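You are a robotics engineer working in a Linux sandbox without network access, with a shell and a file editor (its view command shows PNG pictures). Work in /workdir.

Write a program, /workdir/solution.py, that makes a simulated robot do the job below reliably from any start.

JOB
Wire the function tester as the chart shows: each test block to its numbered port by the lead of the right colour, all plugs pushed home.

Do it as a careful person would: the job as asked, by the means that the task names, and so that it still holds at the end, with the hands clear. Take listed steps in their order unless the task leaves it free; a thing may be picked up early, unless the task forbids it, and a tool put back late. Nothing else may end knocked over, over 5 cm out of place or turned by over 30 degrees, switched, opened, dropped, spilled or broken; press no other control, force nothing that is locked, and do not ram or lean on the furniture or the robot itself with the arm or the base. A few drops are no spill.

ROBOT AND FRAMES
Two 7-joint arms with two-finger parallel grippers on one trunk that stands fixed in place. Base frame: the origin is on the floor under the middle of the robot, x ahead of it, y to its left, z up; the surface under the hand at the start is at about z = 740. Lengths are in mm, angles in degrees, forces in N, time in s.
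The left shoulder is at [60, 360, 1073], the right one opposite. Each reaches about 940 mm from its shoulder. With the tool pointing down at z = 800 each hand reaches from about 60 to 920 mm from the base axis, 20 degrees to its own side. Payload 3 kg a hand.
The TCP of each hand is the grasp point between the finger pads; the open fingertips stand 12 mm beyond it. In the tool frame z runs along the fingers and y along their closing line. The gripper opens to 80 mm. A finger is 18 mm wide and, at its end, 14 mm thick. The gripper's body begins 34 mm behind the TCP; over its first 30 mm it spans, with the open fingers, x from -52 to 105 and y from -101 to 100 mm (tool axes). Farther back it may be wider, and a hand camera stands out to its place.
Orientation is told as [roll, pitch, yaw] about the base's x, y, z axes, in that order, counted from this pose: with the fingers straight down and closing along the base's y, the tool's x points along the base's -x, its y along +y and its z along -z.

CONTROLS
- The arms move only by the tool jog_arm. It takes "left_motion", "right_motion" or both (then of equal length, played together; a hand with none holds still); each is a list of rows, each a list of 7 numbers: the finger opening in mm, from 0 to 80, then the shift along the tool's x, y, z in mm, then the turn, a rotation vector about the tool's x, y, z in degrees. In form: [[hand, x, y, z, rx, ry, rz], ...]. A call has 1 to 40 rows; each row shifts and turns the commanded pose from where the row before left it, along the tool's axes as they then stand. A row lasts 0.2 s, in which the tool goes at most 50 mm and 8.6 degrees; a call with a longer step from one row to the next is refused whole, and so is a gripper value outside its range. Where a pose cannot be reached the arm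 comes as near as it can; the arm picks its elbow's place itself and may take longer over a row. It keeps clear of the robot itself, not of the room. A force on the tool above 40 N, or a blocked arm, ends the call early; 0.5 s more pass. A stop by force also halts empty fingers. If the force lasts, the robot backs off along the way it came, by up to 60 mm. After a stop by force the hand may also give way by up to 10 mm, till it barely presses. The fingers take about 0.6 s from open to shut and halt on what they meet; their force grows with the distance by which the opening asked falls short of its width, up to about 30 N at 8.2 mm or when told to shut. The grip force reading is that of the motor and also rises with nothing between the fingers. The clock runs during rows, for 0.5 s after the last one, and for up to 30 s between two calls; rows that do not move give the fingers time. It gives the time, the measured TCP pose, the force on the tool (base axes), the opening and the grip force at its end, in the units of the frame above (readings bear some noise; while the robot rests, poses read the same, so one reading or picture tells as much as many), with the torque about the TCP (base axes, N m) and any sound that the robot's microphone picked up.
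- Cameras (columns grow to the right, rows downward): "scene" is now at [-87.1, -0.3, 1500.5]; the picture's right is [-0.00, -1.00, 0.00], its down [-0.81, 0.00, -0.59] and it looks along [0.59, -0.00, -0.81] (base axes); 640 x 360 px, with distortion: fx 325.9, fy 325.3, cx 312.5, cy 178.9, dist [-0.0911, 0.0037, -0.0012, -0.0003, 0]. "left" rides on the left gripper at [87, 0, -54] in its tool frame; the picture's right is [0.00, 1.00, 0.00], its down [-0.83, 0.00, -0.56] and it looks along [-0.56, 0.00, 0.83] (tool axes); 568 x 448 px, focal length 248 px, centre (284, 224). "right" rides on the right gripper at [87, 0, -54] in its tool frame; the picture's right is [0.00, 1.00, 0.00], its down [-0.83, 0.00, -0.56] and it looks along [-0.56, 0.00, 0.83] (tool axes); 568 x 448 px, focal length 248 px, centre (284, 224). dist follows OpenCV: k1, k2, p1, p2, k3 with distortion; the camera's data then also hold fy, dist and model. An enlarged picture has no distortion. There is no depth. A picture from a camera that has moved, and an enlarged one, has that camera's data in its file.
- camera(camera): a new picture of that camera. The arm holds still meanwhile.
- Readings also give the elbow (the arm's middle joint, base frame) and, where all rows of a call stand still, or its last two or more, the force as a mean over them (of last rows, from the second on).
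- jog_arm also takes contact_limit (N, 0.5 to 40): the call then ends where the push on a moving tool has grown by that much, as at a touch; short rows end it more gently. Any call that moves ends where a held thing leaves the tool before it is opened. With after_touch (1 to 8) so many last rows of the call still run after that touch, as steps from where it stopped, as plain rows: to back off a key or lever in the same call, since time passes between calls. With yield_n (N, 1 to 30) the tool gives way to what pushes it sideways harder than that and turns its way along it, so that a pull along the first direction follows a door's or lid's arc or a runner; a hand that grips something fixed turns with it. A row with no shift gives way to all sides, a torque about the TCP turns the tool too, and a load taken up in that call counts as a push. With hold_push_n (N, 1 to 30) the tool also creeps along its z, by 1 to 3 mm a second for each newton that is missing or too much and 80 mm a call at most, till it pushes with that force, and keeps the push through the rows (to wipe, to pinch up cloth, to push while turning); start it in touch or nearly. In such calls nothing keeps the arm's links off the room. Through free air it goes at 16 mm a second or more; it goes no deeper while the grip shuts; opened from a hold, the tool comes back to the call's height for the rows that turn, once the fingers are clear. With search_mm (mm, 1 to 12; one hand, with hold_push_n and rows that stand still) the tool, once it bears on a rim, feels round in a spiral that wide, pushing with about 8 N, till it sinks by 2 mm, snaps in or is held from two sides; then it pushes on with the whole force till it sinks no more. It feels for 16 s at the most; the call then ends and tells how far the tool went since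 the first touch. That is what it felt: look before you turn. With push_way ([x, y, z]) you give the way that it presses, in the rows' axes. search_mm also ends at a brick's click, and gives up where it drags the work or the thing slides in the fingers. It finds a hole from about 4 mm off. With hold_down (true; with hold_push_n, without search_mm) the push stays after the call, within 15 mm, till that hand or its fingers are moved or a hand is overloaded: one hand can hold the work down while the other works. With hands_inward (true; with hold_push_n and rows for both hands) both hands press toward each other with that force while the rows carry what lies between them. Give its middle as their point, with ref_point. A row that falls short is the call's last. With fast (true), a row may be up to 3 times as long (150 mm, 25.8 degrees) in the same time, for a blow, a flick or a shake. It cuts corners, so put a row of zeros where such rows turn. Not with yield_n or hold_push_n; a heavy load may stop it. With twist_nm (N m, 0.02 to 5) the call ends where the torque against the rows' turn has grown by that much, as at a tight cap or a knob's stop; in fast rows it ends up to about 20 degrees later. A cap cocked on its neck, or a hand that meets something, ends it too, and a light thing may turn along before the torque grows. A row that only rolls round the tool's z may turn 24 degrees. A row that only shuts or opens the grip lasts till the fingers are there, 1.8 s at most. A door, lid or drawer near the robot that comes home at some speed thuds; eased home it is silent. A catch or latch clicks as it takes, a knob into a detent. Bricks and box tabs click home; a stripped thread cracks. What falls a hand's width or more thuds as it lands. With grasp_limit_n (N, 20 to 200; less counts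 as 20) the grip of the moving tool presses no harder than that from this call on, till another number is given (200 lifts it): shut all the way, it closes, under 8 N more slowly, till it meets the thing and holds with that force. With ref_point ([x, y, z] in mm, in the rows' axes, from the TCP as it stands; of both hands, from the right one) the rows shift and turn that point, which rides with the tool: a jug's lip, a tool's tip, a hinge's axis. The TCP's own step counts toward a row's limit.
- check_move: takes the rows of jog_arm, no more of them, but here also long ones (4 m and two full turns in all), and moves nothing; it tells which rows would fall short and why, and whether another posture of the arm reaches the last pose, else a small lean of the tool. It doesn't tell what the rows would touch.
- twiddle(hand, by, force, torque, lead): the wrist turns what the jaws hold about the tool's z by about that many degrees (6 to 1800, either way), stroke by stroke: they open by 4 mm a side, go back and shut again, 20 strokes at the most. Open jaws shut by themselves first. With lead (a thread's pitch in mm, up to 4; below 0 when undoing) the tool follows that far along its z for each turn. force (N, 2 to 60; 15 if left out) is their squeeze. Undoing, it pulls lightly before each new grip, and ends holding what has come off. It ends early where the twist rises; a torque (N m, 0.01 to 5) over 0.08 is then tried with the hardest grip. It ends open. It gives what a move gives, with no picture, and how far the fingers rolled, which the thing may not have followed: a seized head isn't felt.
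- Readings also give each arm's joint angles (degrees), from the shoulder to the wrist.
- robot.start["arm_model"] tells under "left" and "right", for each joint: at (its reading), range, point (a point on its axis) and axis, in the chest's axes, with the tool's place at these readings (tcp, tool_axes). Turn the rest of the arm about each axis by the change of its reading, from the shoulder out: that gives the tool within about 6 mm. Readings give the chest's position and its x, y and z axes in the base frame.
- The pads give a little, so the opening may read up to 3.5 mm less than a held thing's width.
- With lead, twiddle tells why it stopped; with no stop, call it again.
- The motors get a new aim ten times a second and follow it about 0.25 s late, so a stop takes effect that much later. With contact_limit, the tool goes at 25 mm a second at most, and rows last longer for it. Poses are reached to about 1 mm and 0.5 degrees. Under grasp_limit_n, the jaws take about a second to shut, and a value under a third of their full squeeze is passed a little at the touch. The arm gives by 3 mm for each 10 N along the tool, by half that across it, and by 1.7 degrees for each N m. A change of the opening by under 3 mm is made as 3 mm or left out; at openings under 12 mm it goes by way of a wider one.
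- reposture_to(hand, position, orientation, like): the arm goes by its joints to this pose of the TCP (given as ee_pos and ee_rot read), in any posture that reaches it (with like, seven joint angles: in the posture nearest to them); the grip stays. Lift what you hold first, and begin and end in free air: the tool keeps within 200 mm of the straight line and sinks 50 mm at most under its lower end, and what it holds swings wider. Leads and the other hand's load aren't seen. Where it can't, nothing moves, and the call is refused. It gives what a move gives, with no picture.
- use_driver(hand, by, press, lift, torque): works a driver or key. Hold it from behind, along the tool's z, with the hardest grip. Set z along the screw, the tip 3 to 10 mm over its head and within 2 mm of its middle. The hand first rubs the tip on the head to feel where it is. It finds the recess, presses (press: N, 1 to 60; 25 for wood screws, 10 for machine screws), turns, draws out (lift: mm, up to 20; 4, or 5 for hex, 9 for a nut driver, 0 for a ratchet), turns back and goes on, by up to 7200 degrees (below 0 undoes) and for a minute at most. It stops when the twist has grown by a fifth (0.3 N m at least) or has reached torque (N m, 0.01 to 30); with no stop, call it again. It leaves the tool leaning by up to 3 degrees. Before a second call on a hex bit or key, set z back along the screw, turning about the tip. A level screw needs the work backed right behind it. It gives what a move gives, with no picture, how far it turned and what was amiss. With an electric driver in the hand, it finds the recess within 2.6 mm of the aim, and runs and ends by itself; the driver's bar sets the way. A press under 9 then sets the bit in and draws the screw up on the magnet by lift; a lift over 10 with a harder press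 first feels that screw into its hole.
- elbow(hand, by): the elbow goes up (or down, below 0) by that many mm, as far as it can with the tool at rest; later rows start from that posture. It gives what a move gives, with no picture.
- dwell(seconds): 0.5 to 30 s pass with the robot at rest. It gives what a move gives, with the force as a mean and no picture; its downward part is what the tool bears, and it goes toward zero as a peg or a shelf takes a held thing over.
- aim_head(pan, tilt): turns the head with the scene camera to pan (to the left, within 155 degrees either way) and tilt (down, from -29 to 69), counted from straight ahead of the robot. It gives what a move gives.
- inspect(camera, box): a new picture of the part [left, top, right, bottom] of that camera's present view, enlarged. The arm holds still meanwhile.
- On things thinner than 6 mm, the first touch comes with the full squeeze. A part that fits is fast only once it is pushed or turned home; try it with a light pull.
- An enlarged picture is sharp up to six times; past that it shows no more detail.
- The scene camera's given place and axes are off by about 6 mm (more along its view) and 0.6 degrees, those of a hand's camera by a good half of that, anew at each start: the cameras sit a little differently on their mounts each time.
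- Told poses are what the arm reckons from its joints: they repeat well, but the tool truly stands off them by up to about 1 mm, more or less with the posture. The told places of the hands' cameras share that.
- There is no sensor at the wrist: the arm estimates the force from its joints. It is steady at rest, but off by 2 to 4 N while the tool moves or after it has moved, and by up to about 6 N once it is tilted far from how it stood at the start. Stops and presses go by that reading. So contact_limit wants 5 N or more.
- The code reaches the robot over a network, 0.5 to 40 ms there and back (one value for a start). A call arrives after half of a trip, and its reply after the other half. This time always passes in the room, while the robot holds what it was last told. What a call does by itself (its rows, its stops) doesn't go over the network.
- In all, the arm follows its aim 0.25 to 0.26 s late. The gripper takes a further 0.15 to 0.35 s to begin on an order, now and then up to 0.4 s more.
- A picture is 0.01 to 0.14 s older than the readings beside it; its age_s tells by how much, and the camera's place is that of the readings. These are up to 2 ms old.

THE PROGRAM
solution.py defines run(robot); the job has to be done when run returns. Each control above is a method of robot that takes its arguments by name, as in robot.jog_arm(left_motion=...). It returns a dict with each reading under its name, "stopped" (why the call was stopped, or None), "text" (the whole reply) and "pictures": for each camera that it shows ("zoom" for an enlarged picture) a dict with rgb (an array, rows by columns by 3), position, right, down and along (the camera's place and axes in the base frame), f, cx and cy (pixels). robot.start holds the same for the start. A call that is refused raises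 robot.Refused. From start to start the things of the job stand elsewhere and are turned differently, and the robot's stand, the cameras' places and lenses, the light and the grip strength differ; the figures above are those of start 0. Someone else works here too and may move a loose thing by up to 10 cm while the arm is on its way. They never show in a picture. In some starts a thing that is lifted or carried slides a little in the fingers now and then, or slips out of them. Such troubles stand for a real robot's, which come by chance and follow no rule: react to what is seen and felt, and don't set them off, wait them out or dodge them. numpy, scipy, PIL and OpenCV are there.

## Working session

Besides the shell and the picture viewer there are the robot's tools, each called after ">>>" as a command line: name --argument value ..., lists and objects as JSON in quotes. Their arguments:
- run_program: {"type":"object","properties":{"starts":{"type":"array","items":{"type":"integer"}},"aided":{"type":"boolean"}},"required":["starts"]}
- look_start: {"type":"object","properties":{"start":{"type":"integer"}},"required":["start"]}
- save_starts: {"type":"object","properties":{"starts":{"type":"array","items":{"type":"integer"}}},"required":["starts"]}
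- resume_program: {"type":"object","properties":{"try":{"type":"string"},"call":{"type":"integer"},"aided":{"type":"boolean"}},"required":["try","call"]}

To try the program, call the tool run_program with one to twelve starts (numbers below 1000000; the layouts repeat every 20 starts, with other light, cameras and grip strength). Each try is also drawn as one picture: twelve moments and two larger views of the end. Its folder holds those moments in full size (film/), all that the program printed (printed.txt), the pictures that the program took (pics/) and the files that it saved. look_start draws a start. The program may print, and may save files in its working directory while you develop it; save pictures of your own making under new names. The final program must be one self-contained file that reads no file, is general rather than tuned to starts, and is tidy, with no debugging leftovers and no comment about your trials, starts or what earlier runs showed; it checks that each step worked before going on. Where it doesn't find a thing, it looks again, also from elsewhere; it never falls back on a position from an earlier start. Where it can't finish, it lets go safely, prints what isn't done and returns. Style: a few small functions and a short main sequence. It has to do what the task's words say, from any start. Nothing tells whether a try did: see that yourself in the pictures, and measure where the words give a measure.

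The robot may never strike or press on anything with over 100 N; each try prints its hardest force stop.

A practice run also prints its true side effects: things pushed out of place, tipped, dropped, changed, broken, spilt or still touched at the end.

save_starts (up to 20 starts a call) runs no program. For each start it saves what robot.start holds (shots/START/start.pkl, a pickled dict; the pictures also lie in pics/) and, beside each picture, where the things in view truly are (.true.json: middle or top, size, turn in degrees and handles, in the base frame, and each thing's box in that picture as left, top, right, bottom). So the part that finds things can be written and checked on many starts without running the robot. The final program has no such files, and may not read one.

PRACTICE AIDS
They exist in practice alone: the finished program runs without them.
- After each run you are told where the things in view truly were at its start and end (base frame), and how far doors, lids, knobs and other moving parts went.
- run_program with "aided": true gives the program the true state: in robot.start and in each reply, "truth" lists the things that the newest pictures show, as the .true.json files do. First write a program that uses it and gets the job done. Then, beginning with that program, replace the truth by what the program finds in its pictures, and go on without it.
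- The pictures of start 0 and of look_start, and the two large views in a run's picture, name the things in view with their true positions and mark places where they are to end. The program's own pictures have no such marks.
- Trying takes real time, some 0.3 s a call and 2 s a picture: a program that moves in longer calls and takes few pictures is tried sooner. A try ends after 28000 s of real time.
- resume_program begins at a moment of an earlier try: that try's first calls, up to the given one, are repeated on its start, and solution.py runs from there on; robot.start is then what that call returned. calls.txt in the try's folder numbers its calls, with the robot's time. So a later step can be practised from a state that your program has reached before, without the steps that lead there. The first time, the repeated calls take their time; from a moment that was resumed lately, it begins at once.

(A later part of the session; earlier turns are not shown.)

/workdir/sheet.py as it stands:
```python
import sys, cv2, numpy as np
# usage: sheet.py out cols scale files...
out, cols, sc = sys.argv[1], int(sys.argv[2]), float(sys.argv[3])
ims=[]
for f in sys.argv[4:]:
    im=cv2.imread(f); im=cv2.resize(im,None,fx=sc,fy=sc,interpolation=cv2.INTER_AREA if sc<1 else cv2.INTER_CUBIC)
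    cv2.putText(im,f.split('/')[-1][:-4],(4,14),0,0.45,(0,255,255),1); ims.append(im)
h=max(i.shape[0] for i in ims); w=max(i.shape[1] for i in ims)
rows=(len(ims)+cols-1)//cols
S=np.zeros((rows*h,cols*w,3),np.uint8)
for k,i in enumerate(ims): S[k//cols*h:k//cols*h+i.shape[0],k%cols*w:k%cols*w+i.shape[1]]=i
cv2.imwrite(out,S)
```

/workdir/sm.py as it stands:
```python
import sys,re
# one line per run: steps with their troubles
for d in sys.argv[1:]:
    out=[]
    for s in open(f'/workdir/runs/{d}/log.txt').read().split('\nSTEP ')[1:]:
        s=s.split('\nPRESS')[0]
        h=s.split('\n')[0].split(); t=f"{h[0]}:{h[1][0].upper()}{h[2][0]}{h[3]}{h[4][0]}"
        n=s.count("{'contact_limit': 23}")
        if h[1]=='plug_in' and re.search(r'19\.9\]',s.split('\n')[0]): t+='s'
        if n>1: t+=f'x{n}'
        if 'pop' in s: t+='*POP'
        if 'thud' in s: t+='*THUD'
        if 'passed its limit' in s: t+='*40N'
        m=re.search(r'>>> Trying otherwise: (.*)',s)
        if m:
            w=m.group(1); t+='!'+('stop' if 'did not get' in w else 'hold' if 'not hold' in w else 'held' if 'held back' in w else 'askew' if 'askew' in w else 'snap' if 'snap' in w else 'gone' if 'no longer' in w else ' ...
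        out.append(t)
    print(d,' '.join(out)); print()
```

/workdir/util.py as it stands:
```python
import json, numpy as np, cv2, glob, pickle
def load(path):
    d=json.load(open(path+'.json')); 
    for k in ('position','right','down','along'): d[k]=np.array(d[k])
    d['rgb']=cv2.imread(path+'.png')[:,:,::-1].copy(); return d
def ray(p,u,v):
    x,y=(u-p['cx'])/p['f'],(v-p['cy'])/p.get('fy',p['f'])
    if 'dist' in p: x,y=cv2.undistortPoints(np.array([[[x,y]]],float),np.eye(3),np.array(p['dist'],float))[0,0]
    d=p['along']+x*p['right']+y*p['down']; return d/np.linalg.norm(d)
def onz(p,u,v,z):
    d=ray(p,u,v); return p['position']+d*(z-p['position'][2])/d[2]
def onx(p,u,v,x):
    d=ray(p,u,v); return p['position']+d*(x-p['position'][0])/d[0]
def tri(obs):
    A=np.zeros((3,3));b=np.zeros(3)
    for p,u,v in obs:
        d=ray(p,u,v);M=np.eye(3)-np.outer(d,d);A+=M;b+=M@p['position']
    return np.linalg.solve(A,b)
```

>>> run_program --starts '[400,403,404,411,412,415,416,419,402,405,409,407]' --aided true

```text
start 400: the program ran to its end; ended at 1141 s after 709 calls; force stops 0; side effects: none; picture: runs/021_start400/film.png
truly, at the start (base frame, mm): red lead middle [459.0, 39.0, 743.0]; red plug middle [466.0, 315.0, 747.0], turned -91.0 degrees; red plug middle [447.0, -236.0, 747.0], turned -99.0 degrees; blue lead middle [281.0, 70.0, 743.0]; blue plug middle [282.0, 346.0, 747.0], turned -89.0 degrees; blue plug middle [284.0, -206.0, 747.0], turned -84.0 degrees; yellow lead middle [505.0, 115.0, 743.0]; yellow plug middle [512.0, 301.0, 747.0], turned -103.0 degrees; yellow plug middle [494.0, -70.0, 747.0], turned -81.0 degrees; green lead middle [424.0, -154.0, 743.0]; green plug middle [439.0, 61.0, 747.0], turned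 80.0 degrees; green plug middle [411.0, -370.0, 747.0], turned -134.0 degrees; white lead middle [375.0, 10.0, 743.0]; white plug middle [336.0, 232.0, 747.0], turned 103.0 degrees; white plug middle [409.0, -213.0, 747.0], turned 96.0 degrees; wiring chart middle [782.0, 126.0, 906.0], turned -86.0 degrees
truly, at the end (base frame, mm): red lead middle [419.0, 199.0, 758.0]; red plug middle [508.0, 405.0, 780.0], turned 48.0 degrees; red plug middle [508.0, 65.0, 780.0], turned -122.0 degrees; blue lead middle [394.0, 131.0, 756.0]; blue plug middle [508.0, 310.0, 780.0], turned -172.0 degrees; blue plug middle [508.0, -25.0, 780.0], turned -147.0 degrees; yellow lead middle [424.0, 185.0, 762.0]; yellow plug middle [508.0, 215.0, 780.0], turned 90.0 degrees; yellow plug middle [508.0, 110.0, 780.0], turned -95.0 degrees; green lead middle [409.0, -94.0, 756.0]; green plug middle [508.0, 20.0, 780.0], turned -89.0 degrees; green plug middle [508.0, -195.0, 779.0], turned -169.0 degrees; white lead middle [418.0, -165.0, 761.0]; white plug middle [508.0, -70.0, 780.0], turned -131.0 degrees; white plug middle [508.0, -310.0, 780.0], turned -142.0 degrees
All leads are plugged in as the chart shows.

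start 403: the program ran to its end; ended at 1154 s after 785 calls; force stops 0; side effects: none; picture: runs/021_start403/film.png
truly, at the start (base frame, mm): red lead middle [498.0, -49.0, 743.0]; red plug middle [494.0, 227.0, 747.0], turned -89.0 degrees; red plug middle [497.0, -325.0, 747.0], turned -97.0 degrees; blue lead middle [363.0, 55.0, 743.0]; blue plug middle [321.0, 327.0, 747.0], turned -80.0 degrees; blue plug middle [410.0, -217.0, 747.0], turned -75.0 degrees; yellow lead middle [445.0, -33.0, 743.0]; yellow plug middle [441.0, 153.0, 747.0], turned -99.0 degrees; yellow plug middle [447.0, -219.0, 747.0], turned -77.0 degrees; green lead middle [336.0, -98.0, 744.0]; green plug middle [326.0, 117.0, 747.0], turned -106.0 degrees; green plug middle [358.0, -312.0, 747.0], turned -85.0 degrees; white lead middle [325.0, 0.0, 743.0]; white plug middle [350.0, 224.0, 747.0], turned -93.0 degrees; white plug middle [306.0, -223.0, 747.0], turned -87.0 degrees; wiring chart middle [770.0, 103.0, 906.0], turned -93.0 degrees
truly, at the end (base frame, mm): red lead middle [457.0, 174.0, 776.0]; red plug middle [508.0, 404.0, 780.0], turned -46.0 degrees; red plug middle [508.0, 64.0, 780.0], turned 102.0 degrees; blue lead middle [402.0, 121.0, 757.0]; blue plug middle [508.0, 310.0, 780.0], turned -51.0 degrees; blue plug middle [508.0, -25.0, 780.0], turned 35.0 degrees; yellow lead middle [418.0, 144.0, 759.0]; yellow plug middle [508.0, 215.0, 780.0], turned -44.0 degrees; yellow plug middle [508.0, 110.0, 780.0], turned -146.0 degrees; green lead middle [410.0, -96.0, 756.0]; green plug middle [508.0, 20.0, 780.0], turned 48.0 degrees; green plug middle [508.0, -195.0, 780.0], turned -155.0 degrees; white lead middle [462.0, -131.0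, 777.0]; white plug middle [508.0, -69.0, 780.0], turned 60.0 degrees; white plug middle [508.0, -309.0, 780.0], turned -131.0 degrees
All leads are plugged in as the chart shows.

start 404: the program ran to its end; ended at 1462 s after 961 calls; force stops 1, the hardest at 40 N; side effects: none; picture: runs/021_start404/film.png
truly, at the start (base frame, mm): red lead middle [525.0, 22.0, 743.0]; red plug middle [497.0, 296.0, 747.0], turned -84.0 degrees; red plug middle [548.0, -253.0, 747.0], turned -93.0 degrees; blue lead middle [385.0, 72.0, 743.0]; blue plug middle [428.0, 344.0, 747.0], turned -97.0 degrees; blue plug middle [347.0, -201.0, 747.0], turned -92.0 degrees; yellow lead middle [488.0, -20.0, 743.0]; yellow plug middle [492.0, 165.0, 747.0], turned -103.0 degrees; yellow plug middle [480.0, -206.0, 747.0], turned -80.0 degrees; green lead middle [426.0, -190.0, 743.0]; green plug middle [448.0, 25.0, 747.0], turned -95.0 degrees; green plug middle [408.0, -405.0, 747.0], turned -99.0 degrees; white lead middle [515.0, -85.0, 743.0]; white plug middle [526.0, 140.0, 748.0], turned -96.0 degrees; white plug middle [501.0, -311.0, 747.0], turned -88.0 degrees; stickers carton middle [873.0, 453.0, 845.0], turned -91.0 degrees
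truly, at the end (base frame, mm): red lead middle [350.0, 256.0, 720.0]; red plug middle [558.0, 354.0, 780.0], turned 94.0 degrees; red plug middle [276.0, 199.0, 531.0], turned -34.0 degrees; blue lead middle [439.0, 93.0, 758.0]; blue plug middle [558.0, 260.0, 780.0], turned 34.0 degrees; blue plug middle [558.0, -75.0, 780.0], turned 169.0 degrees; yellow lead middle [466.0, 112.0, 764.0]; yellow plug middle [558.0, 60.0, 780.0], turned -170.0 degrees; yellow plug middle [558.0, 165.0, 780.0], turned 15.0 degrees; green lead middle [475.0, -170.0, 763.0]; green plug middle [558.0, -30.0, 780.0], turned -89.0 degrees; green plug middle [558.0, -245.0, 780.0], turned 180.0 degrees; white lead middle [473.0, -213.0, 762.0]; white plug middle [558.0, -120.0, 781.0], turned 91.0 degrees; white plug middle [558.0, -360.0, 780.0], turned -90.0 degrees
Not done: no hand can get at what is still loose (red).

start 411: the program ran to its end; ended at 975 s after 619 calls; force stops 1, the hardest at 40 N; side effects: none; picture: runs/021_start411/film.png
truly, at the start (base frame, mm): red lead middle [456.0, 272.0, 743.0]; red plug middle [412.0, 543.0, 747.0], turned -84.0 degrees; red plug middle [496.0, -1.0, 747.0], turned -83.0 degrees; blue lead middle [363.0, 96.0, 743.0]; blue plug middle [306.0, 365.0, 747.0], turned -71.0 degrees; blue plug middle [426.0, -172.0, 747.0], turned -73.0 degrees; yellow lead middle [452.0, 140.0, 743.0]; yellow plug middle [464.0, 323.0, 747.0], turned 47.0 degrees; yellow plug middle [462.0, -45.0, 747.0], turned -91.0 degrees; green lead middle [316.0, 73.0, 743.0]; green plug middle [332.0, 288.0, 747.0], turned -80.0 degrees; green plug middle [307.0, -143.0, 747.0], turned -144.0 degrees; white lead middle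 [434.0, 52.0, 743.0]; white plug middle [388.0, 273.0, 747.0], turned -81.0 degrees; white plug middle [479.0, -169.0, 747.0], turned -74.0 degrees; wiring chart middle [786.0, 125.0, 906.0], turned -83.0 degrees
truly, at the end (base frame, mm): red lead middle [394.0, 322.0, 756.0]; red plug middle [508.0, 505.0, 780.0], turned -90.0 degrees; red plug middle [508.0, 165.0, 780.0], turned -90.0 degrees; blue lead middle [453.0, 197.0, 775.0]; blue plug middle [508.0, 409.0, 780.0], turned 93.0 degrees; blue plug middle [508.0, 75.0, 780.0], turned -90.0 degrees; yellow lead middle [418.0, 246.0, 760.0]; yellow plug middle [508.0, 315.0, 780.0], turned 3.0 degrees; yellow plug middle [508.0, 210.0, 780.0], turned -179.0 degrees; green lead middle [441.0, 53.0, 771.0]; green plug middle [508.0, 120.0, 780.0], turned 37.0 degrees; green plug middle [508.0, -94.0, 780.0], turned 89.0 degrees; white lead middle [438.0, -45.0, 768.0]; white plug middle [508.0, 30.0, 780.0], turned 68.0 degrees; white plug middle [508.0, -210.0, 780.0], turned -91.0 degrees
All leads are plugged in as the chart shows.

start 412: the program ran to its end; ended at 882 s after 585 calls; force stops 0; side effects: none; picture: runs/021_start412/film.png
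truly, at the start (base frame, mm): red lead middle [481.0, 130.0, 744.0]; red plug middle [420.0, 399.0, 747.0], turned -62.0 degrees; red plug middle [543.0, -138.0, 747.0], turned -91.0 degrees; blue lead middle [421.0, -18.0, 743.0]; blue plug middle [373.0, 253.0, 747.0], turned -70.0 degrees; blue plug middle [468.0, -289.0, 747.0], turned 77.0 degrees; yellow lead middle [520.0, 116.0, 744.0]; yellow plug middle [529.0, 301.0, 747.0], turned -106.0 degrees; yellow plug middle [508.0, -69.0, 748.0], turned -93.0 degrees; green lead middle [449.0, 56.0, 744.0]; green plug middle [495.0, 266.0, 747.0], turned -69.0 degrees; green plug middle [375.0, -145.0, 747.0], turned -133.0 degrees; white lead middle [403.0, -45.0, 744.0]; white plug middle [400.0, 181.0, 748.0], turned -84.0 degrees; white plug middle [398.0, -270.0, 747.0], turned -83.0 degrees; wiring chart middle [820.0, 89.0, 906.0], turned -93.0 degrees
truly, at the end (base frame, mm): red lead middle [501.0, 191.0, 765.0]; red plug middle [558.0, 404.0, 780.0], turned 93.0 degrees; red plug middle [558.0, 65.0, 780.0], turned -89.0 degrees; blue lead middle [465.0, 110.0, 757.0]; blue plug middle [558.0, 310.0, 780.0], turned 90.0 degrees; blue plug middle [558.0, -25.0, 780.0], turned -168.0 degrees; yellow lead middle [506.0, 114.0, 762.0]; yellow plug middle [558.0, 215.0, 780.0], turned -90.0 degrees; yellow plug middle [558.0, 110.0, 780.0], turned -135.0 degrees; green lead middle [502.0, -37.0, 762.0]; green plug middle [558.0, 20.0, 780.0], turned 148.0 degrees; green plug middle [558.0, -194.0, 780.0], turned 129.0 degrees; white lead middle [466.0, -169.0, 757.0]; white plug middle [558.0, -70.0, 780.0], turned -163.0 degrees; white plug middle [558.0, -310.0, 780.0], turned -80.0 degrees
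All leads are plugged in as the chart shows.

start 415: the program ran to its end; ended at 684 s after 463 calls; force stops 0; side effects: none; picture: runs/021_start415/film.png
truly, at the start (base frame, mm): red lead middle [453.0, 68.0, 743.0]; red plug middle [480.0, 342.0, 747.0], turned -95.0 degrees; red plug middle [421.0, -206.0, 747.0], turned -103.0 degrees; blue lead middle [285.0, 36.0, 743.0]; blue plug middle [294.0, 312.0, 747.0], turned 89.0 degrees; blue plug middle [286.0, -240.0, 747.0], turned 88.0 degrees; yellow lead middle [474.0, 84.0, 743.0]; yellow plug middle [492.0, 268.0, 747.0], turned -106.0 degrees; yellow plug middle [453.0, -101.0, 747.0], turned -84.0 degrees; green lead middle [308.0, 26.0, 743.0]; green plug middle [304.0, 242.0, 747.0], turned 159.0 degrees; green plug middle [318.0, -189.0, 747.0], turned -75.0 degrees; white lead middle [332.0, 112.0, 744.0]; white plug middle [356.0, 337.0, 747.0], turned -103.0 degrees; white plug middle [302.0, -111.0, 748.0], turned -98.0 degrees; wiring chart middle [801.0, 113.0, 906.0], turned -94.0 degrees
truly, at the end (base frame, mm): red lead middle [410.0, 258.0, 754.0]; red plug middle [508.0, 455.0, 780.0], turned 155.0 degrees; red plug middle [508.0, 115.0, 780.0], turned 39.0 degrees; blue lead middle [405.0, 168.0, 754.0]; blue plug middle [508.0, 360.0, 780.0], turned 15.0 degrees; blue plug middle [508.0, 25.0, 780.0], turned -76.0 degrees; yellow lead middle [458.0, 151.0, 757.0]; yellow plug middle [478.0, 242.0, 747.0], turned -21.0 degrees; yellow plug middle [508.0, 160.0, 780.0], turned -27.0 degrees; green lead middle [406.0, -35.0, 758.0]; green plug middle [508.0, 70.0, 779.0], turned -13.0 degrees; green plug middle [508.0, -145.0, 780.0], turned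 114.0 degrees; white lead middle [421.0, -112.0, 757.0]; white plug middle [508.0, -20.0, 780.0], turned 1.0 degrees; white plug middle [508.0, -260.0, 780.0], turned 91.0 degrees
Not done: no hand can get at what is still loose (yellow).

start 416: the program ran to its end; ended at 1053 s after 674 calls; force stops 0; side effects: none; picture: runs/021_start416/film.png
truly, at the start (base frame, mm): red lead middle [535.0, -2.0, 743.0]; red plug middle [540.0, 273.0, 747.0], turned -91.0 degrees; red plug middle [526.0, -278.0, 747.0], turned -97.0 degrees; blue lead middle [354.0, 110.0, 743.0]; blue plug middle [392.0, 383.0, 747.0], turned -96.0 degrees; blue plug middle [321.0, -164.0, 747.0], turned -91.0 degrees; yellow lead middle [529.0, -3.0, 745.0]; yellow plug middle [500.0, 180.0, 747.0], turned 139.0 degrees; yellow plug middle [579.0, -181.0, 747.0], turned -67.0 degrees; green lead middle [374.0, -83.0, 743.0]; green plug middle [369.0, 133.0, 747.0], turned -88.0 degrees; green plug middle [384.0, -299.0, 747.0], turned -92.0 degrees; white lead middle [490.0, -154.0, 743.0]; white plug middle [496.0, 72.0, 747.0], turned 81.0 degrees; white plug middle [477.0, -379.0, 747.0], turned 76.0 degrees; wiring chart middle [833.0, -17.0, 906.0], turned -89.0 degrees
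truly, at the end (base frame, mm): red lead middle [446.0, 174.0, 755.0]; red plug middle [558.0, 355.0, 780.0], turned 21.0 degrees; red plug middle [558.0, 15.0, 780.0], turned -85.0 degrees; blue lead middle [440.0, 96.0, 757.0]; blue plug middle [558.0, 260.0, 780.0], turned -41.0 degrees; blue plug middle [558.0, -75.0, 780.0], turned 118.0 degrees; yellow lead middle [464.0, 120.0, 762.0]; yellow plug middle [558.0, 165.0, 780.0], turned -90.0 degrees; yellow plug middle [558.0, 60.0, 780.0], turned -89.0 degrees; green lead middle [456.0, -144.0, 765.0]; green plug middle [558.0, -30.0, 780.0], turned -64.0 degrees; green plug middle [558.0, -245.0, 780.0], turned 95.0 degrees; white lead middle [465.0, -247.0, 770.0]; white plug middle [558.0, -120.0, 780.0], turned -90.0 degrees; white plug middle [558.0, -360.0, 780.0], turned -166.0 degrees
All leads are plugged in as the chart shows.

start 419: the program ran to its end; ended at 1011 s after 652 calls; force stops 0; side effects: none; picture: runs/021_start419/film.png
truly, at the start (base frame, mm): red lead middle [517.0, 6.0, 743.0]; red plug middle [501.0, 282.0, 747.0], turned -86.0 degrees; red plug middle [527.0, -269.0, 747.0], turned -94.0 degrees; blue lead middle [341.0, 48.0, 743.0]; blue plug middle [374.0, 322.0, 747.0], turned -95.0 degrees; blue plug middle [313.0, -226.0, 747.0], turned -90.0 degrees; yellow lead middle [555.0, -1.0, 743.0]; yellow plug middle [543.0, 184.0, 747.0], turned -97.0 degrees; yellow plug middle [564.0, -186.0, 747.0], turned -75.0 degrees; green lead middle [450.0, -101.0, 743.0]; green plug middle [445.0, 115.0, 747.0], turned -88.0 degrees; green plug middle [459.0, -316.0, 747.0], turned -92.0 degrees; white lead middle [407.0, -23.0, 743.0]; white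 plug middle [409.0, 202.0, 747.0], turned -91.0 degrees; white plug middle [401.0, -249.0, 747.0], turned -84.0 degrees; wiring chart middle [810.0, 18.0, 906.0], turned -90.0 degrees
truly, at the end (base frame, mm): red lead middle [449.0, 237.0, 758.0]; red plug middle [558.0, 405.0, 780.0], turned -86.0 degrees; red plug middle [558.0, 65.0, 780.0], turned 90.0 degrees; blue lead middle [442.0, 134.0, 754.0]; blue plug middle [558.0, 310.0, 780.0], turned 20.0 degrees; blue plug middle [558.0, -25.0, 780.0], turned 173.0 degrees; yellow lead middle [460.0, 155.0, 768.0]; yellow plug middle [558.0, 215.0, 780.0], turned -90.0 degrees; yellow plug middle [558.0, 110.0, 780.0], turned -90.0 degrees; green lead middle [459.0, -96.0, 759.0]; green plug middle [558.0, 20.0, 780.0], turned -90.0 degrees; green plug middle [558.0, -195.0, 780.0], turned 104.0 degrees; white lead middle [469.0, -162.0, 762.0]; white plug middle [558.0, -70.0, 780.0], turned 5.0 degrees; white plug middle [558.0, -310.0, 779.0], turned 171.0 degrees
All leads are plugged in as the chart shows.

start 402: the program ran to its end; ended at 1141 s after 733 calls; force stops 0; side effects: test white lead b on the floor; picture: runs/021_start402/film.png
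truly, at the start (base frame, mm): red lead middle [421.0, -88.0, 743.0]; red plug middle [404.0, 187.0, 747.0], turned -86.0 degrees; red plug middle [433.0, -364.0, 747.0], turned -94.0 degrees; blue lead middle [281.0, 104.0, 743.0]; blue plug middle [282.0, 380.0, 747.0], turned -89.0 degrees; blue plug middle [285.0, -172.0, 747.0], turned -84.0 degrees; yellow lead middle [456.0, 12.0, 743.0]; yellow plug middle [460.0, 198.0, 747.0], turned -102.0 degrees; yellow plug middle [448.0, -174.0, 747.0], turned -80.0 degrees; green lead middle [320.0, 13.0, 743.0]; green plug middle [302.0, 228.0, 747.0], turned -84.0 degrees; green plug middle [344.0, -202.0, 747.0], turned -89.0 degrees; white lead middle [378.0, -18.0, 743.0]; white plug middle [364.0, 207.0, 747.0], turned -87.0 degrees; white plug middle [388.0, -244.0, 747.0], turned -80.0 degrees; wiring chart middle [767.0, -86.0, 906.0], turned -92.0 degrees
truly, at the end (base frame, mm): red lead middle [425.0, 151.0, 780.0]; red plug middle [508.0, 355.0, 780.0], turned -89.0 degrees; red plug middle [508.0, 15.0, 780.0], turned 149.0 degrees; blue lead middle [389.0, 98.0, 758.0]; blue plug middle [507.0, -74.0, 780.0], turned -137.0 degrees; blue plug middle [508.0, 260.0, 780.0], turned 90.0 degrees; yellow lead middle [425.0, 84.0, 769.0]; yellow plug middle [507.0, 165.0, 780.0], turned -72.0 degrees; yellow plug middle [508.0, 60.0, 780.0], turned 114.0 degrees; green lead middle [413.0, -119.0, 758.0]; green plug middle [508.0, -30.0, 780.0], turned 103.0 degrees; green plug middle [508.0, -245.0, 780.0], turned 112.0 degrees
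Not done: no hand can get at what is still loose (white).

start 405: the program ran to its end; ended at 989 s after 647 calls; force stops 0; side effects: none; picture: runs/021_start405/film.png
truly, at the start (base frame, mm): red lead middle [559.0, -32.0, 744.0]; red plug middle [574.0, 241.0, 747.0], turned -116.0 degrees; red plug middle [525.0, -305.0, 747.0], turned -91.0 degrees; blue lead middle [436.0, 41.0, 743.0]; blue plug middle [455.0, 316.0, 747.0], turned -93.0 degrees; blue plug middle [421.0, -234.0, 747.0], turned -88.0 degrees; yellow lead middle [626.0, 107.0, 743.0]; yellow plug middle [638.0, 293.0, 747.0], turned -104.0 degrees; yellow plug middle [611.0, -78.0, 747.0], turned -82.0 degrees; green lead middle [470.0, -9.0, 743.0]; green plug middle [464.0, 207.0, 747.0], turned -88.0 degrees; green plug middle [481.0, -224.0, 747.0], turned -92.0 degrees; white lead middle [577.0, 32.0, 743.0]; white plug middle [532.0, 252.0, 747.0], turned -48.0 degrees; white plug middle [583.0, -191.0, 747.0], turned -68.0 degrees
truly, at the end (base frame, mm): red lead middle [561.0, 207.0, 756.0]; red plug middle [658.0, 405.0, 780.0], turned 14.0 degrees; red plug middle [658.0, 65.0, 780.0], turned -171.0 degrees; blue lead middle [547.0, 126.0, 755.0]; blue plug middle [658.0, 310.0, 780.0], turned -32.0 degrees; blue plug middle [658.0, -25.0, 780.0], turned -177.0 degrees; yellow lead middle [565.0, 151.0, 758.0]; yellow plug middle [658.0, 215.0, 780.0], turned -90.0 degrees; yellow plug middle [658.0, 110.0, 780.0], turned -89.0 degrees; green lead middle [558.0, -82.0, 757.0]; green plug middle [658.0, 20.0, 780.0], turned -3.0 degrees; green plug middle [658.0, -195.0, 780.0], turned 180.0 degrees; white lead middle [562.0, -207.0,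 757.0]; white plug middle [658.0, -70.0, 780.0], turned 172.0 degrees; white plug middle [658.0, -310.0, 780.0], turned -176.0 degrees
All leads are plugged in as the chart shows.

start 409: the program ran to its end; ended at 1381 s after 869 calls; force stops 0; side effects: none; picture: runs/021_start409/film.png
truly, at the start (base frame, mm): red lead middle [460.0, -1.0, 743.0]; red plug middle [421.0, 272.0, 747.0], turned 25.0 degrees; red plug middle [490.0, -275.0, 747.0], turned 124.0 degrees; blue lead middle [293.0, -30.0, 743.0]; blue plug middle [288.0, 246.0, 747.0], turned -83.0 degrees; blue plug middle [302.0, -306.0, 747.0], turned -74.0 degrees; yellow lead middle [466.0, 124.0, 745.0]; yellow plug middle [477.0, 310.0, 747.0], turned -142.0 degrees; yellow plug middle [452.0, -61.0, 748.0], turned -83.0 degrees; green lead middle [321.0, -19.0, 743.0]; green plug middle [334.0, 197.0, 747.0], turned -91.0 degrees; green plug middle [318.0, -234.0, 747.0], turned -69.0 degrees; white lead middle [341.0, 64.0, 744.0]; white plug middle [371.0, 288.0, 747.0], turned 82.0 degrees; white plug middle [311.0, -160.0, 748.0], turned -96.0 degrees; wiring chart middle [784.0, 194.0, 906.0], turned -83.0 degrees
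truly, at the end (base frame, mm): red lead middle [431.0, 253.0, 761.0]; red plug middle [508.0, 455.0, 780.0], turned 90.0 degrees; red plug middle [508.0, 115.0, 780.0], turned -19.0 degrees; blue lead middle [408.0, 166.0, 758.0]; blue plug middle [508.0, 360.0, 780.0], turned -162.0 degrees; blue plug middle [508.0, 25.0, 780.0], turned 3.0 degrees; yellow lead middle [423.0, 221.0, 764.0]; yellow plug middle [508.0, 265.0, 780.0], turned -179.0 degrees; yellow plug middle [508.0, 160.0, 780.0], turned -90.0 degrees; green lead middle [407.0, -35.0, 758.0]; green plug middle [508.0, 70.0, 780.0], turned -88.0 degrees; green plug middle [508.0, -145.0, 780.0], turned 32.0 degrees; white lead middle [422.0, -112.0, 758.0]; white plug middle [508.0, -20.0, 780.0], turned 38.0 degrees; white plug middle [508.0, -260.0, 780.0], turned 123.0 degrees
Not done: some plugs do not stay home.

start 407: the program ran to its end; ended at 861 s after 559 calls; force stops 0; side effects: none; picture: runs/021_start407/film.png
truly, at the start (base frame, mm): red lead middle [512.0, -74.0, 743.0]; red plug middle [498.0, 201.0, 747.0], turned -87.0 degrees; red plug middle [522.0, -350.0, 747.0], turned -95.0 degrees; blue lead middle [396.0, -88.0, 743.0]; blue plug middle [430.0, 186.0, 747.0], turned -96.0 degrees; blue plug middle [367.0, -362.0, 747.0], turned -91.0 degrees; yellow lead middle [556.0, -24.0, 743.0]; yellow plug middle [568.0, 162.0, 747.0], turned -105.0 degrees; yellow plug middle [540.0, -209.0, 747.0], turned -82.0 degrees; green lead middle [443.0, -223.0, 743.0]; green plug middle [433.0, -8.0, 747.0], turned -86.0 degrees; green plug middle [458.0, -438.0, 747.0], turned -91.0 degrees; white lead middle [472.0, -59.0, 743.0]; white plug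 middle [464.0, 167.0, 747.0], turned -89.0 degrees; white plug middle [474.0, -285.0, 747.0], turned -82.0 degrees; wiring chart middle [870.0, -126.0, 906.0], turned -93.0 degrees
truly, at the end (base frame, mm): red lead middle [504.0, 113.0, 755.0]; red plug middle [608.0, 305.0, 780.0], turned -45.0 degrees; red plug middle [608.0, -35.0, 780.0], turned -161.0 degrees; blue lead middle [505.0, 17.0, 761.0]; blue plug middle [608.0, 210.0, 780.0], turned -65.0 degrees; blue plug middle [608.0, -125.0, 780.0], turned 95.0 degrees; yellow lead middle [513.0, 68.0, 760.0]; yellow plug middle [608.0, 115.0, 780.0], turned 50.0 degrees; yellow plug middle [608.0, 10.0, 780.0], turned -137.0 degrees; green lead middle [508.0, -186.0, 760.0]; green plug middle [608.0, -80.0, 780.0], turned 90.0 degrees; green plug middle [608.0, -295.0, 780.0], turned 90.0 degrees; white lead middle [521.0, -261.0, 758.0]; white plug middle [608.0, -170.0, 780.0], turned -107.0 degrees; white plug middle [608.0, -410.0, 780.0], turned 131.0 degrees
All leads are plugged in as the chart shows.
```

```bash
cd /workdir; python3 sm.py 021_start{400,402,403,404,405,407,409,411,412,415,416,419} | grep .; for r in runs/021_*; do echo -n "${r: -3} "; grep ^GAP $r/log.txt | head -10 | awk '{gsub(/[(,)]/,""); printf "%s%s:%.1f ", $2, substr($3,1,1), $5-$6}'; echo; done
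```

```text
021_start400 1:Lr4r 2:Lg5r 3:Lg8r 4:Lr0r 5:Ry3l 6:Ly3l 7:Ly2l 8:Ly2l!rest 9:Py2l 10:Ly3l 11:Py3rs 12:Pg8l 13:Lw9r 14:Pg5ls 15:Pr4r 16:Pr0l 17:Lw7r 18:Pw7r 19:Lw9l 20:Pw9r 21:Pb6l 22:Pb1r
021_start402 1:Lr4r 2:Ly2l 3:Py2l 4:Lr0l 5:Py3l 6:Pw7rsx3 7:Pw9rs 8:Pr4r 9:Pr0ls!rest 10:Pr0ls!held 11:Lr0r!rest 12:Lr0r 13:Pg5ls 14:Pg8r 15:Lr0l 16:Pr0l*POP 17:Lw9r 18:Lw7l 19:Lw7l!rest 20:Lw7l!gone 21:Lw7r!rest 22:Lw7l*THUD 23:Pb6r 24:Lb1l 25:Lb1r 26:Pb1r!free 27:Lb1r 28:Pb1r
021_start403 1:Ly2l 2:Rr0l 3:Lr0l 4:Lr4r 5:Pr4ls 6:Pr0ls 7:Py3rs 8:Py2l 9:Pg5ls 10:Pg8l 11:Lb6r 12:Lb6r!hold 13:Lb1r!hold 14:Lb1l!gone 15:Lb1r*THUD!gone 16:Lb6r 17:Lb6r 18:Lb6r!held 19:Lb6r 20:Lb6r 21:Lb6r!rest 22:Pw7ls 23:Pw9r 24:Pb1ls 25:Pb6rs
021_start404 1:Ly3r 2:Lr0l 3:Lw9r 4:Lw7r 5:Lr4l 6:Py3rs 7:Pb1l 8:Pb6r 9:Pg8r 10:Lg5r*POP 11:Lw7l!rest 12:Ly2r*POP!held 13:Ry2r 14:Ry2r 15:Ry2r*POP!held 16:Lb6l 17:Ly2l 18:Lw7l 19:Pb6rs 20:Lg5r 21:Py2lsx6 22:Lr0r*POP 23:Ly2l 24:Pg8r 25:Pg5ls*40N 26:Pw9r 27:Lw7r!hold 28:Lw7r 29:Pw7lx3 30:Py2l 31:Py3ls 32:Pr0l 33:Lr4r*THUD 34:Lr4r!hold 35:Lr4r!hold 36:Lr4l!hold
021_start405 1:Lr0l 2:Lw9r 3:Ry3l 4:Ly3l 5:Ly2l 6:Py3ls 7:Py2l 8:Lw7r 9:Pw9r 10:Pw7ls!free 11:Pw7ls!free 12:Pg5ls 13:Lg8r 14:Pg8r 15:Pr4rs 16:Lw7r!rest 17:Pr0l 18:Lw7r 19:Pw7lsx3 20:Pb6r 21:Pb1l
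021_start407 1:Lr4r 2:Ly3r 3:Ly2l 4:Py2l 5:Py3rs 6:Pr4r 7:Pr0ls 8:Pw7ls 9:Pw9rs 10:Pg8r 11:Pg5ls 12:Pb6r!free 13:Pb6r!free 14:Lb6l 15:Pb6rx6 16:Pb1l
021_start409 1:Lr0l 2:Ly3r 3:Ly2l 4:Lr4l 5:Py2l 6:Py3rs 7:Pr4r 8:Pr0l 9:Pw7rs 10:Pw9rs 11:Pg5r 12:Pg8ls 13:Pb6l 14:Pb1l
021_start411 1:Lb6r 2:Lw9r 3:Lr0l 4:Ly3r 5:Ly2l 6:Lr4l*40N 7:Pw7ls 8:Pw9r 9:Pr4ls 10:Pr0l 11:Py3ls 12:Lb6r 13:Lg5l 14:Py2r 15:Pg5ls 16:Pg8r 17:Pb6rs 18:Pb1l
021_start412 1:Lg5l 2:Ly3r 3:Lr4l 4:Py3ls 5:Py2l 6:Pg5l 7:Pg8rs 8:Pr4r 9:Pr0l 10:Pw7lsx3 11:Pw9r 12:Lb6r 13:Pb6rs!free 14:Pb6rs!free 15:Lb6r 16:Pb6r 17:Pb1l
021_start415 1:Lr4r 2:Ly3r 3:Rr0l 4:Lr0l 5:Py3rs!rest 6:Py3rs 7:Pr4r 8:Pr0l 9:Pb6l 10:Lb1l 11:Pb1ls 12:Pw7r 13:Pw9r 14:Pg5r 15:Pg8l
021_start416 1:Lw9r 2:Rr4r 3:Ly2l!rest 4:Lr4r 5:Lw7r 6:Lw7l 7:Ly2l 8:Ly3r!rest 9:Lr0l 10:Ly3l 11:Py2l 12:Py3ls 13:Lw7l 14:Pw7l 15:Pw9r 16:Pr4ls 17:Pr0l 18:Pg5ls 19:Pg8rs 20:Pb1l 21:Pb6r
021_start419 1:Lr0l 2:Lr4r 3:Lr0l 4:Ry2l 5:Ly2l 6:Ly3l 7:Pg8rs 8:Pg5ls 9:Py3r 10:Py2l 11:Lr4r 12:Lr0l!held 13:Lr0l 14:Pw7ls 15:Pw9r 16:Pr4rs 17:Pr0l 18:Pb6r!free 19:Pb6r 20:Pb1ls
400 0r:-2.7 1b:-2.7 2y:-3.6 3y:-3.5 4r:-3.2 5g:-3.4 6b:-1.4 7w:-1.4 8g:-1.3 9w:-1.2 
402 
403 0r:0.0 1b:0.8 2y:0.5 3y:-0.1 4r:-0.9 5g:0.8 6b:-0.1 7w:-0.3 8g:-0.6 9w:-0.9 
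404 
405 0r:-0.2 1b:-0.9 2y:-0.4 3y:-0.5 4r:-1.0 5g:-1.0 6b:-0.8 7w:-0.2 8g:-1.0 9w:-0.2 
407 0r:-2.2 1b:-2.2 2y:-2.0 3y:-2.6 4r:-1.2 5g:-1.5 6b:-1.4 7w:-1.3 8g:-1.0 9w:-1.8 
409 0r:-2.9 1b:-3.4 2y:-3.9 3y:-3.2 4r:-2.9 5g:-3.9 6b:-3.8 7w:-0.7 8g:-1.4 9w:-0.4 
411 0r:-0.7 1b:-2.1 2y:-0.3 3y:-1.0 4r:-0.4 5g:-0.4 6b:-0.9 7w:-0.8 8g:-1.7 9w:-0.6 
412 0r:0.6 1b:1.3 2y:1.1 3y:0.8 4r:1.8 5g:0.7 6b:-1.1 7w:-0.2 8g:-1.7 9w:-0.8 
415 
416 0r:-2.1 1b:-2.7 2y:-2.2 3y:-2.8 4r:-1.9 5g:-1.4 6b:-1.6 7w:-1.3 8g:-2.4 9w:-1.3 
419 0r:-0.2 1b:0.2 2y:0.0 3y:-0.7 4r:-0.3 5g:-0.4 6b:-0.4 7w:-0.2 8g:-0.7 9w:-1.0 
```

```bash
cd /workdir && python3 sheet.py tmp/a.png 3 0.5 runs/021_start402/m{06,07,08,09,10,15,16,17,18,19,22,23}.jpg; python3 sheet.py tmp/b.png 3 0.5 runs/021_start404/m{06,07,09,10,11,12,16,22,23,32,33,34}.jpg
```

```text
(no output)
```

View /workdir/tmp/a.png

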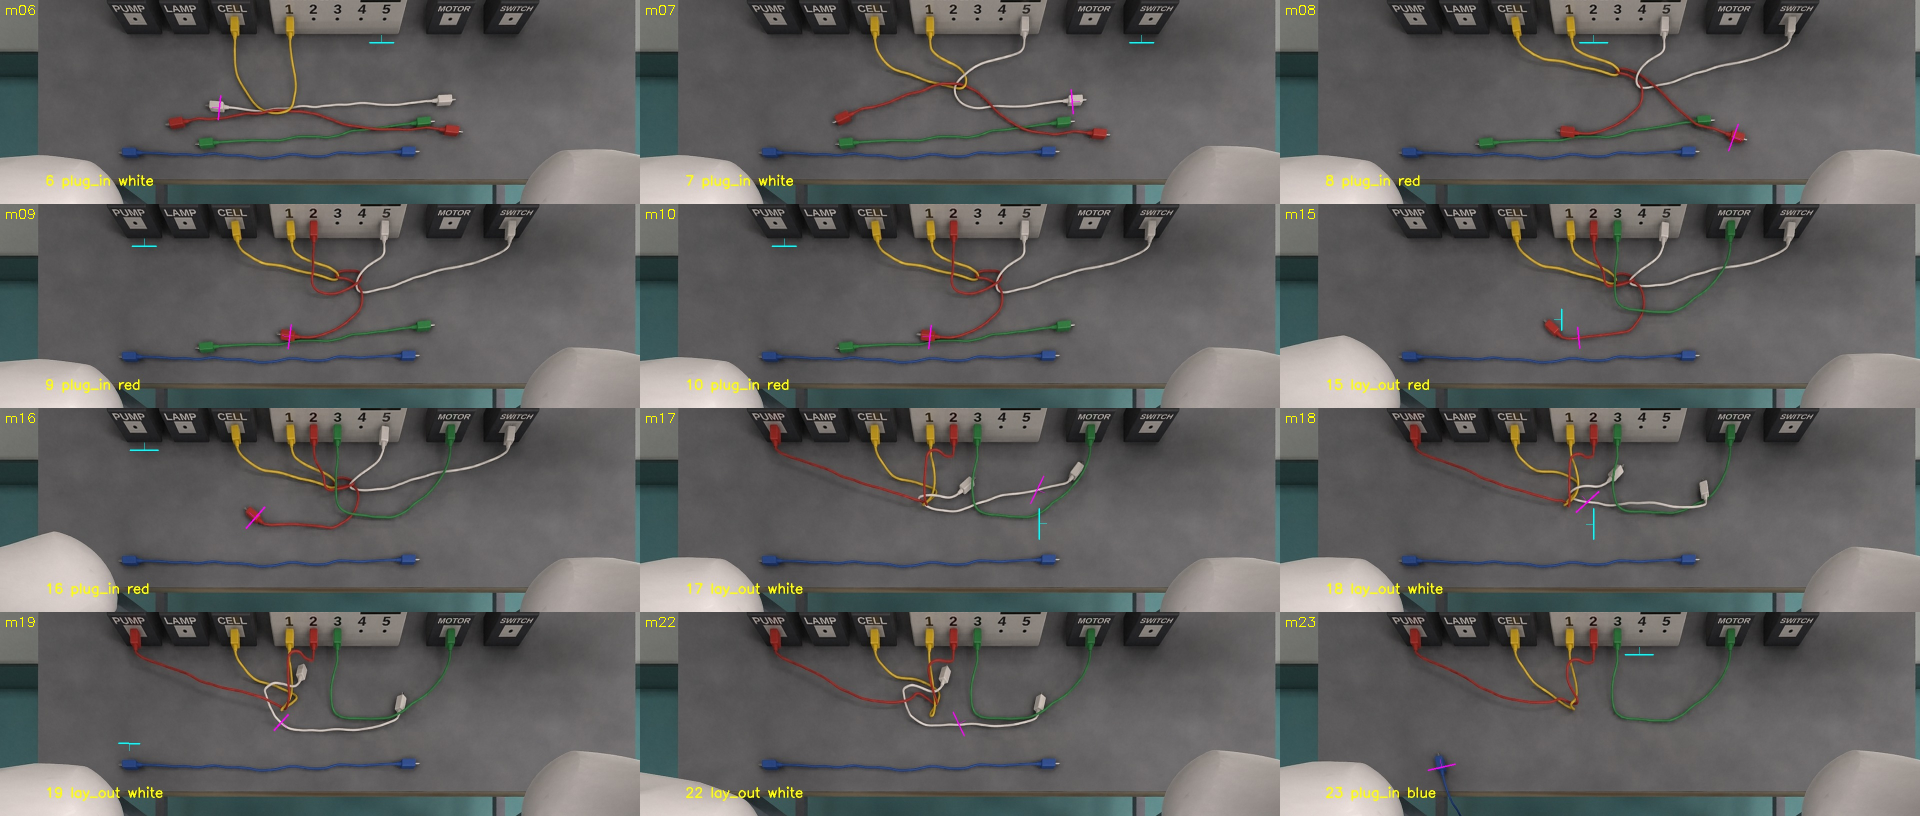

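View /workdir/tmp/b.png

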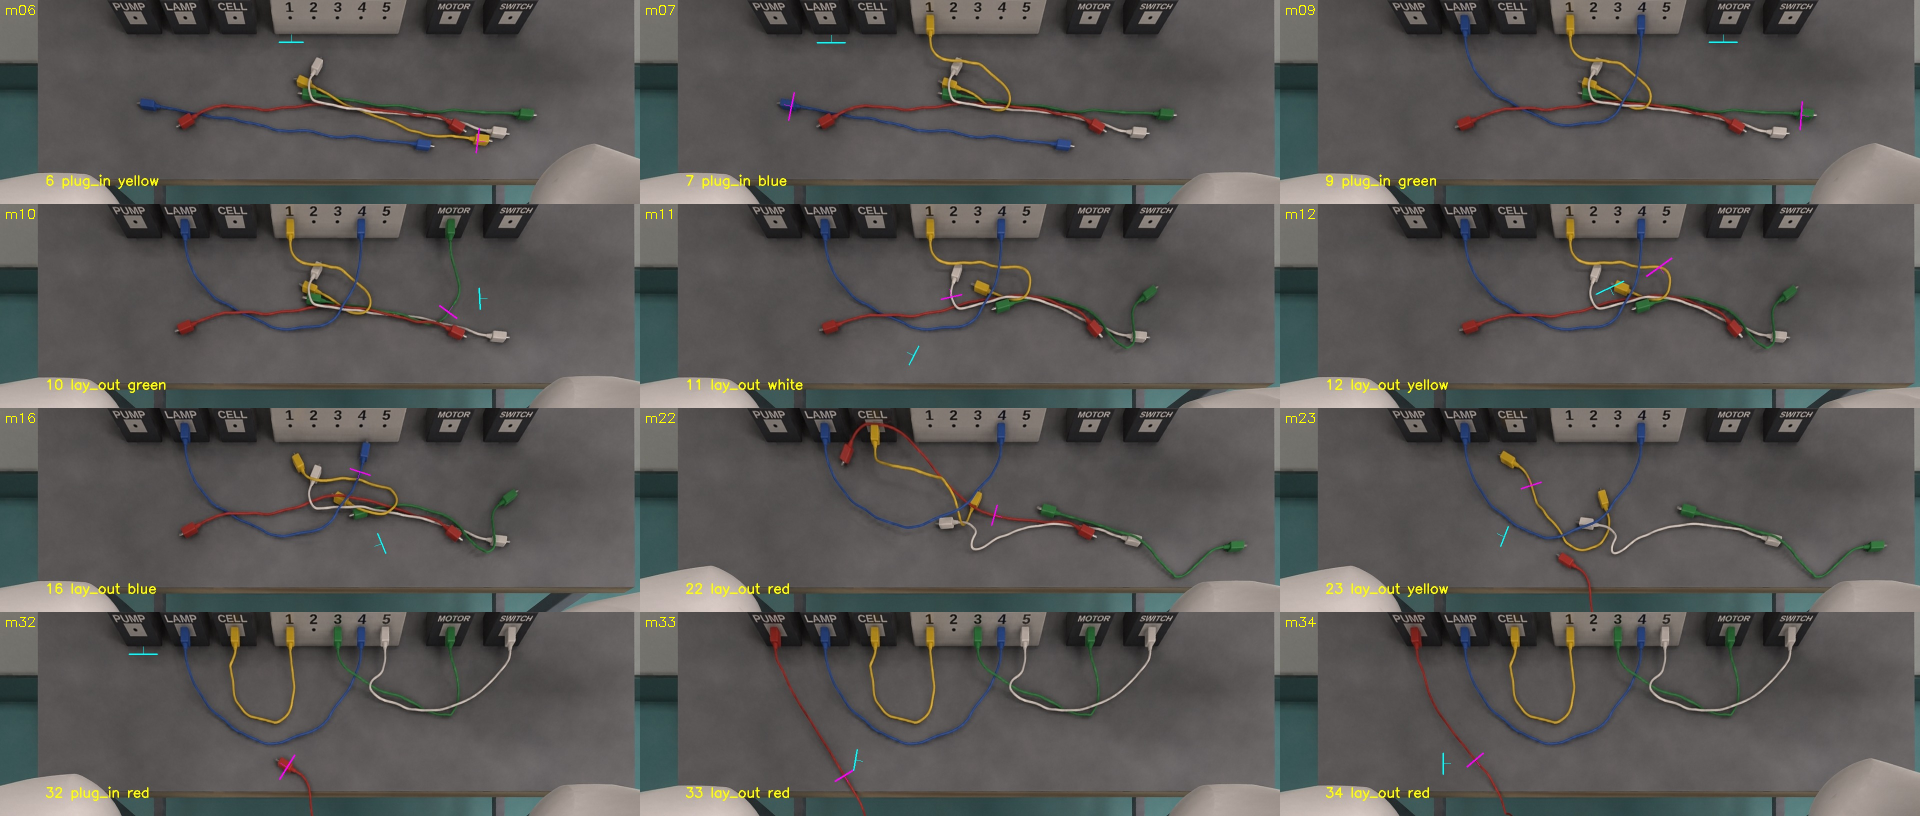

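```bash
cd /workdir && cp -r src tmp/src_v5; python3 sm.py $(cd runs; ls -d 01[4-9]_* 021_*) 2>/dev/null | tr ' ' '\n' | grep -E "^[0-9]+:P.*(hold|askew|THUD)" | head; cat maps.py fake.py | head -70
```

```text
12:Py2l!hold
13:Py2l!hold
30:Pg5ls!hold
31:Pg5ls!hold
33:Pg5ls!hold
5:Pr0ls!hold
7:Pr0ls!hold
8:Pr0ls!hold
32:Pw7rx3!askew
8:Pw7ls!askew
import pickle, numpy as np, types
from fake import module
m = module()
W={'red':[0,4],'blue':[1,6],'yellow':[2,3],'green':[5,8],'white':[7,9]}
def load(f):
    d = pickle.load(open(f, 'rb')); wall = m.Wall(d['sockets'])
    sheet = m.plan_sheet(m.at_height(wall.middle - 136 * wall.inward, m.CORD / 2), wall.heading, (1280, 408))
    valid = np.unpackbits(d['valid'])[:1280 * 408].reshape(408, 1280).astype(bool)
    b = m.Bench(wall, W, [0,1,2,8,9], [3,4,5,6,7]); b.seated = set(d['seated'])
    return b, m.Map(sheet, np.float32(d['rgb']), valid, d['eye'], wall)
def hands():
    rob = types.SimpleNamespace(start=pickle.load(open('shots/0/start.pkl','rb')))
    m.Hand.reaches = lambda *a: True
    return [m.Hand(rob, s) for s in m.SIDES]
import glob, numpy as np, cv2, types
from util import load
def module(parts=None):
    src=''.join(open(f).read() for f in sorted(glob.glob('/workdir/src/*.py')) if parts is None or f.split('/')[-1][:2] in parts)
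    open('/workdir/tmp/mod.py','w').write(src)
    import importlib.util, sys
    spec=importlib.util.spec_from_file_location('mod','/workdir/tmp/mod.py'); m=importlib.util.module_from_spec(spec); sys.modules['mod']=m; spec.loader.exec_module(m); return m
class Fake:
    def __init__(s,n):
        s.full=load(f'/workdir/surv/{n}/005_scene'); s.tiles=[load(f[:-4]) for f in sorted(glob.glob(f'/workdir/surv/{n}/*zoom.png'))]
    def camera(s,camera): return {'pictures':{'scene':s.full}}
    def inspect(s,camera,box):
        F=s.full; c=np.array([[[box[0],box[1]],[box[2],box[3]],[box[0],box[3]],[box[2],box[1]]]],float)
        K=np.array([[F['f'],0,F['cx']],[0,F['fy'],F['cy']],[0,0,1]]); n=cv2.undistortPoints(c,K,np.array(F['dist'],float))[:,0]
        lo,hi=n.min(0),n.max(0); f=min(640/(hi[0]-lo[0]),360/(hi[1]-lo[1])); d={k:F[k] for k in('position','right','down','along')}; d.update(f=f,cx=-lo[0]*f,cy=-lo[1]*f)
        u,v=np.meshgrid(np.arange(640)+.5,np.arange(360)+.5); x,y=(u-d['cx'])/f,(v-d['cy'])/f
        out=np.zeros((360,640,3),np.uint8)
        for t in s.tiles:
            mu,mv=(x*t['f']+t['cx']-.5).astype('f'),(y*t['f']+t['cy']-.5).astype('f'); h,w=t['rgb'].shape[:2]
            ok=(mu>0)&(mu<w-1)&(mv>0)&(mv<h-1); out[ok]=cv2.remap(t['rgb'],mu,mv,cv2.INTER_CUBIC)[ok]
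        d['rgb']=out; return {'pictures':{'zoom':d}}
```

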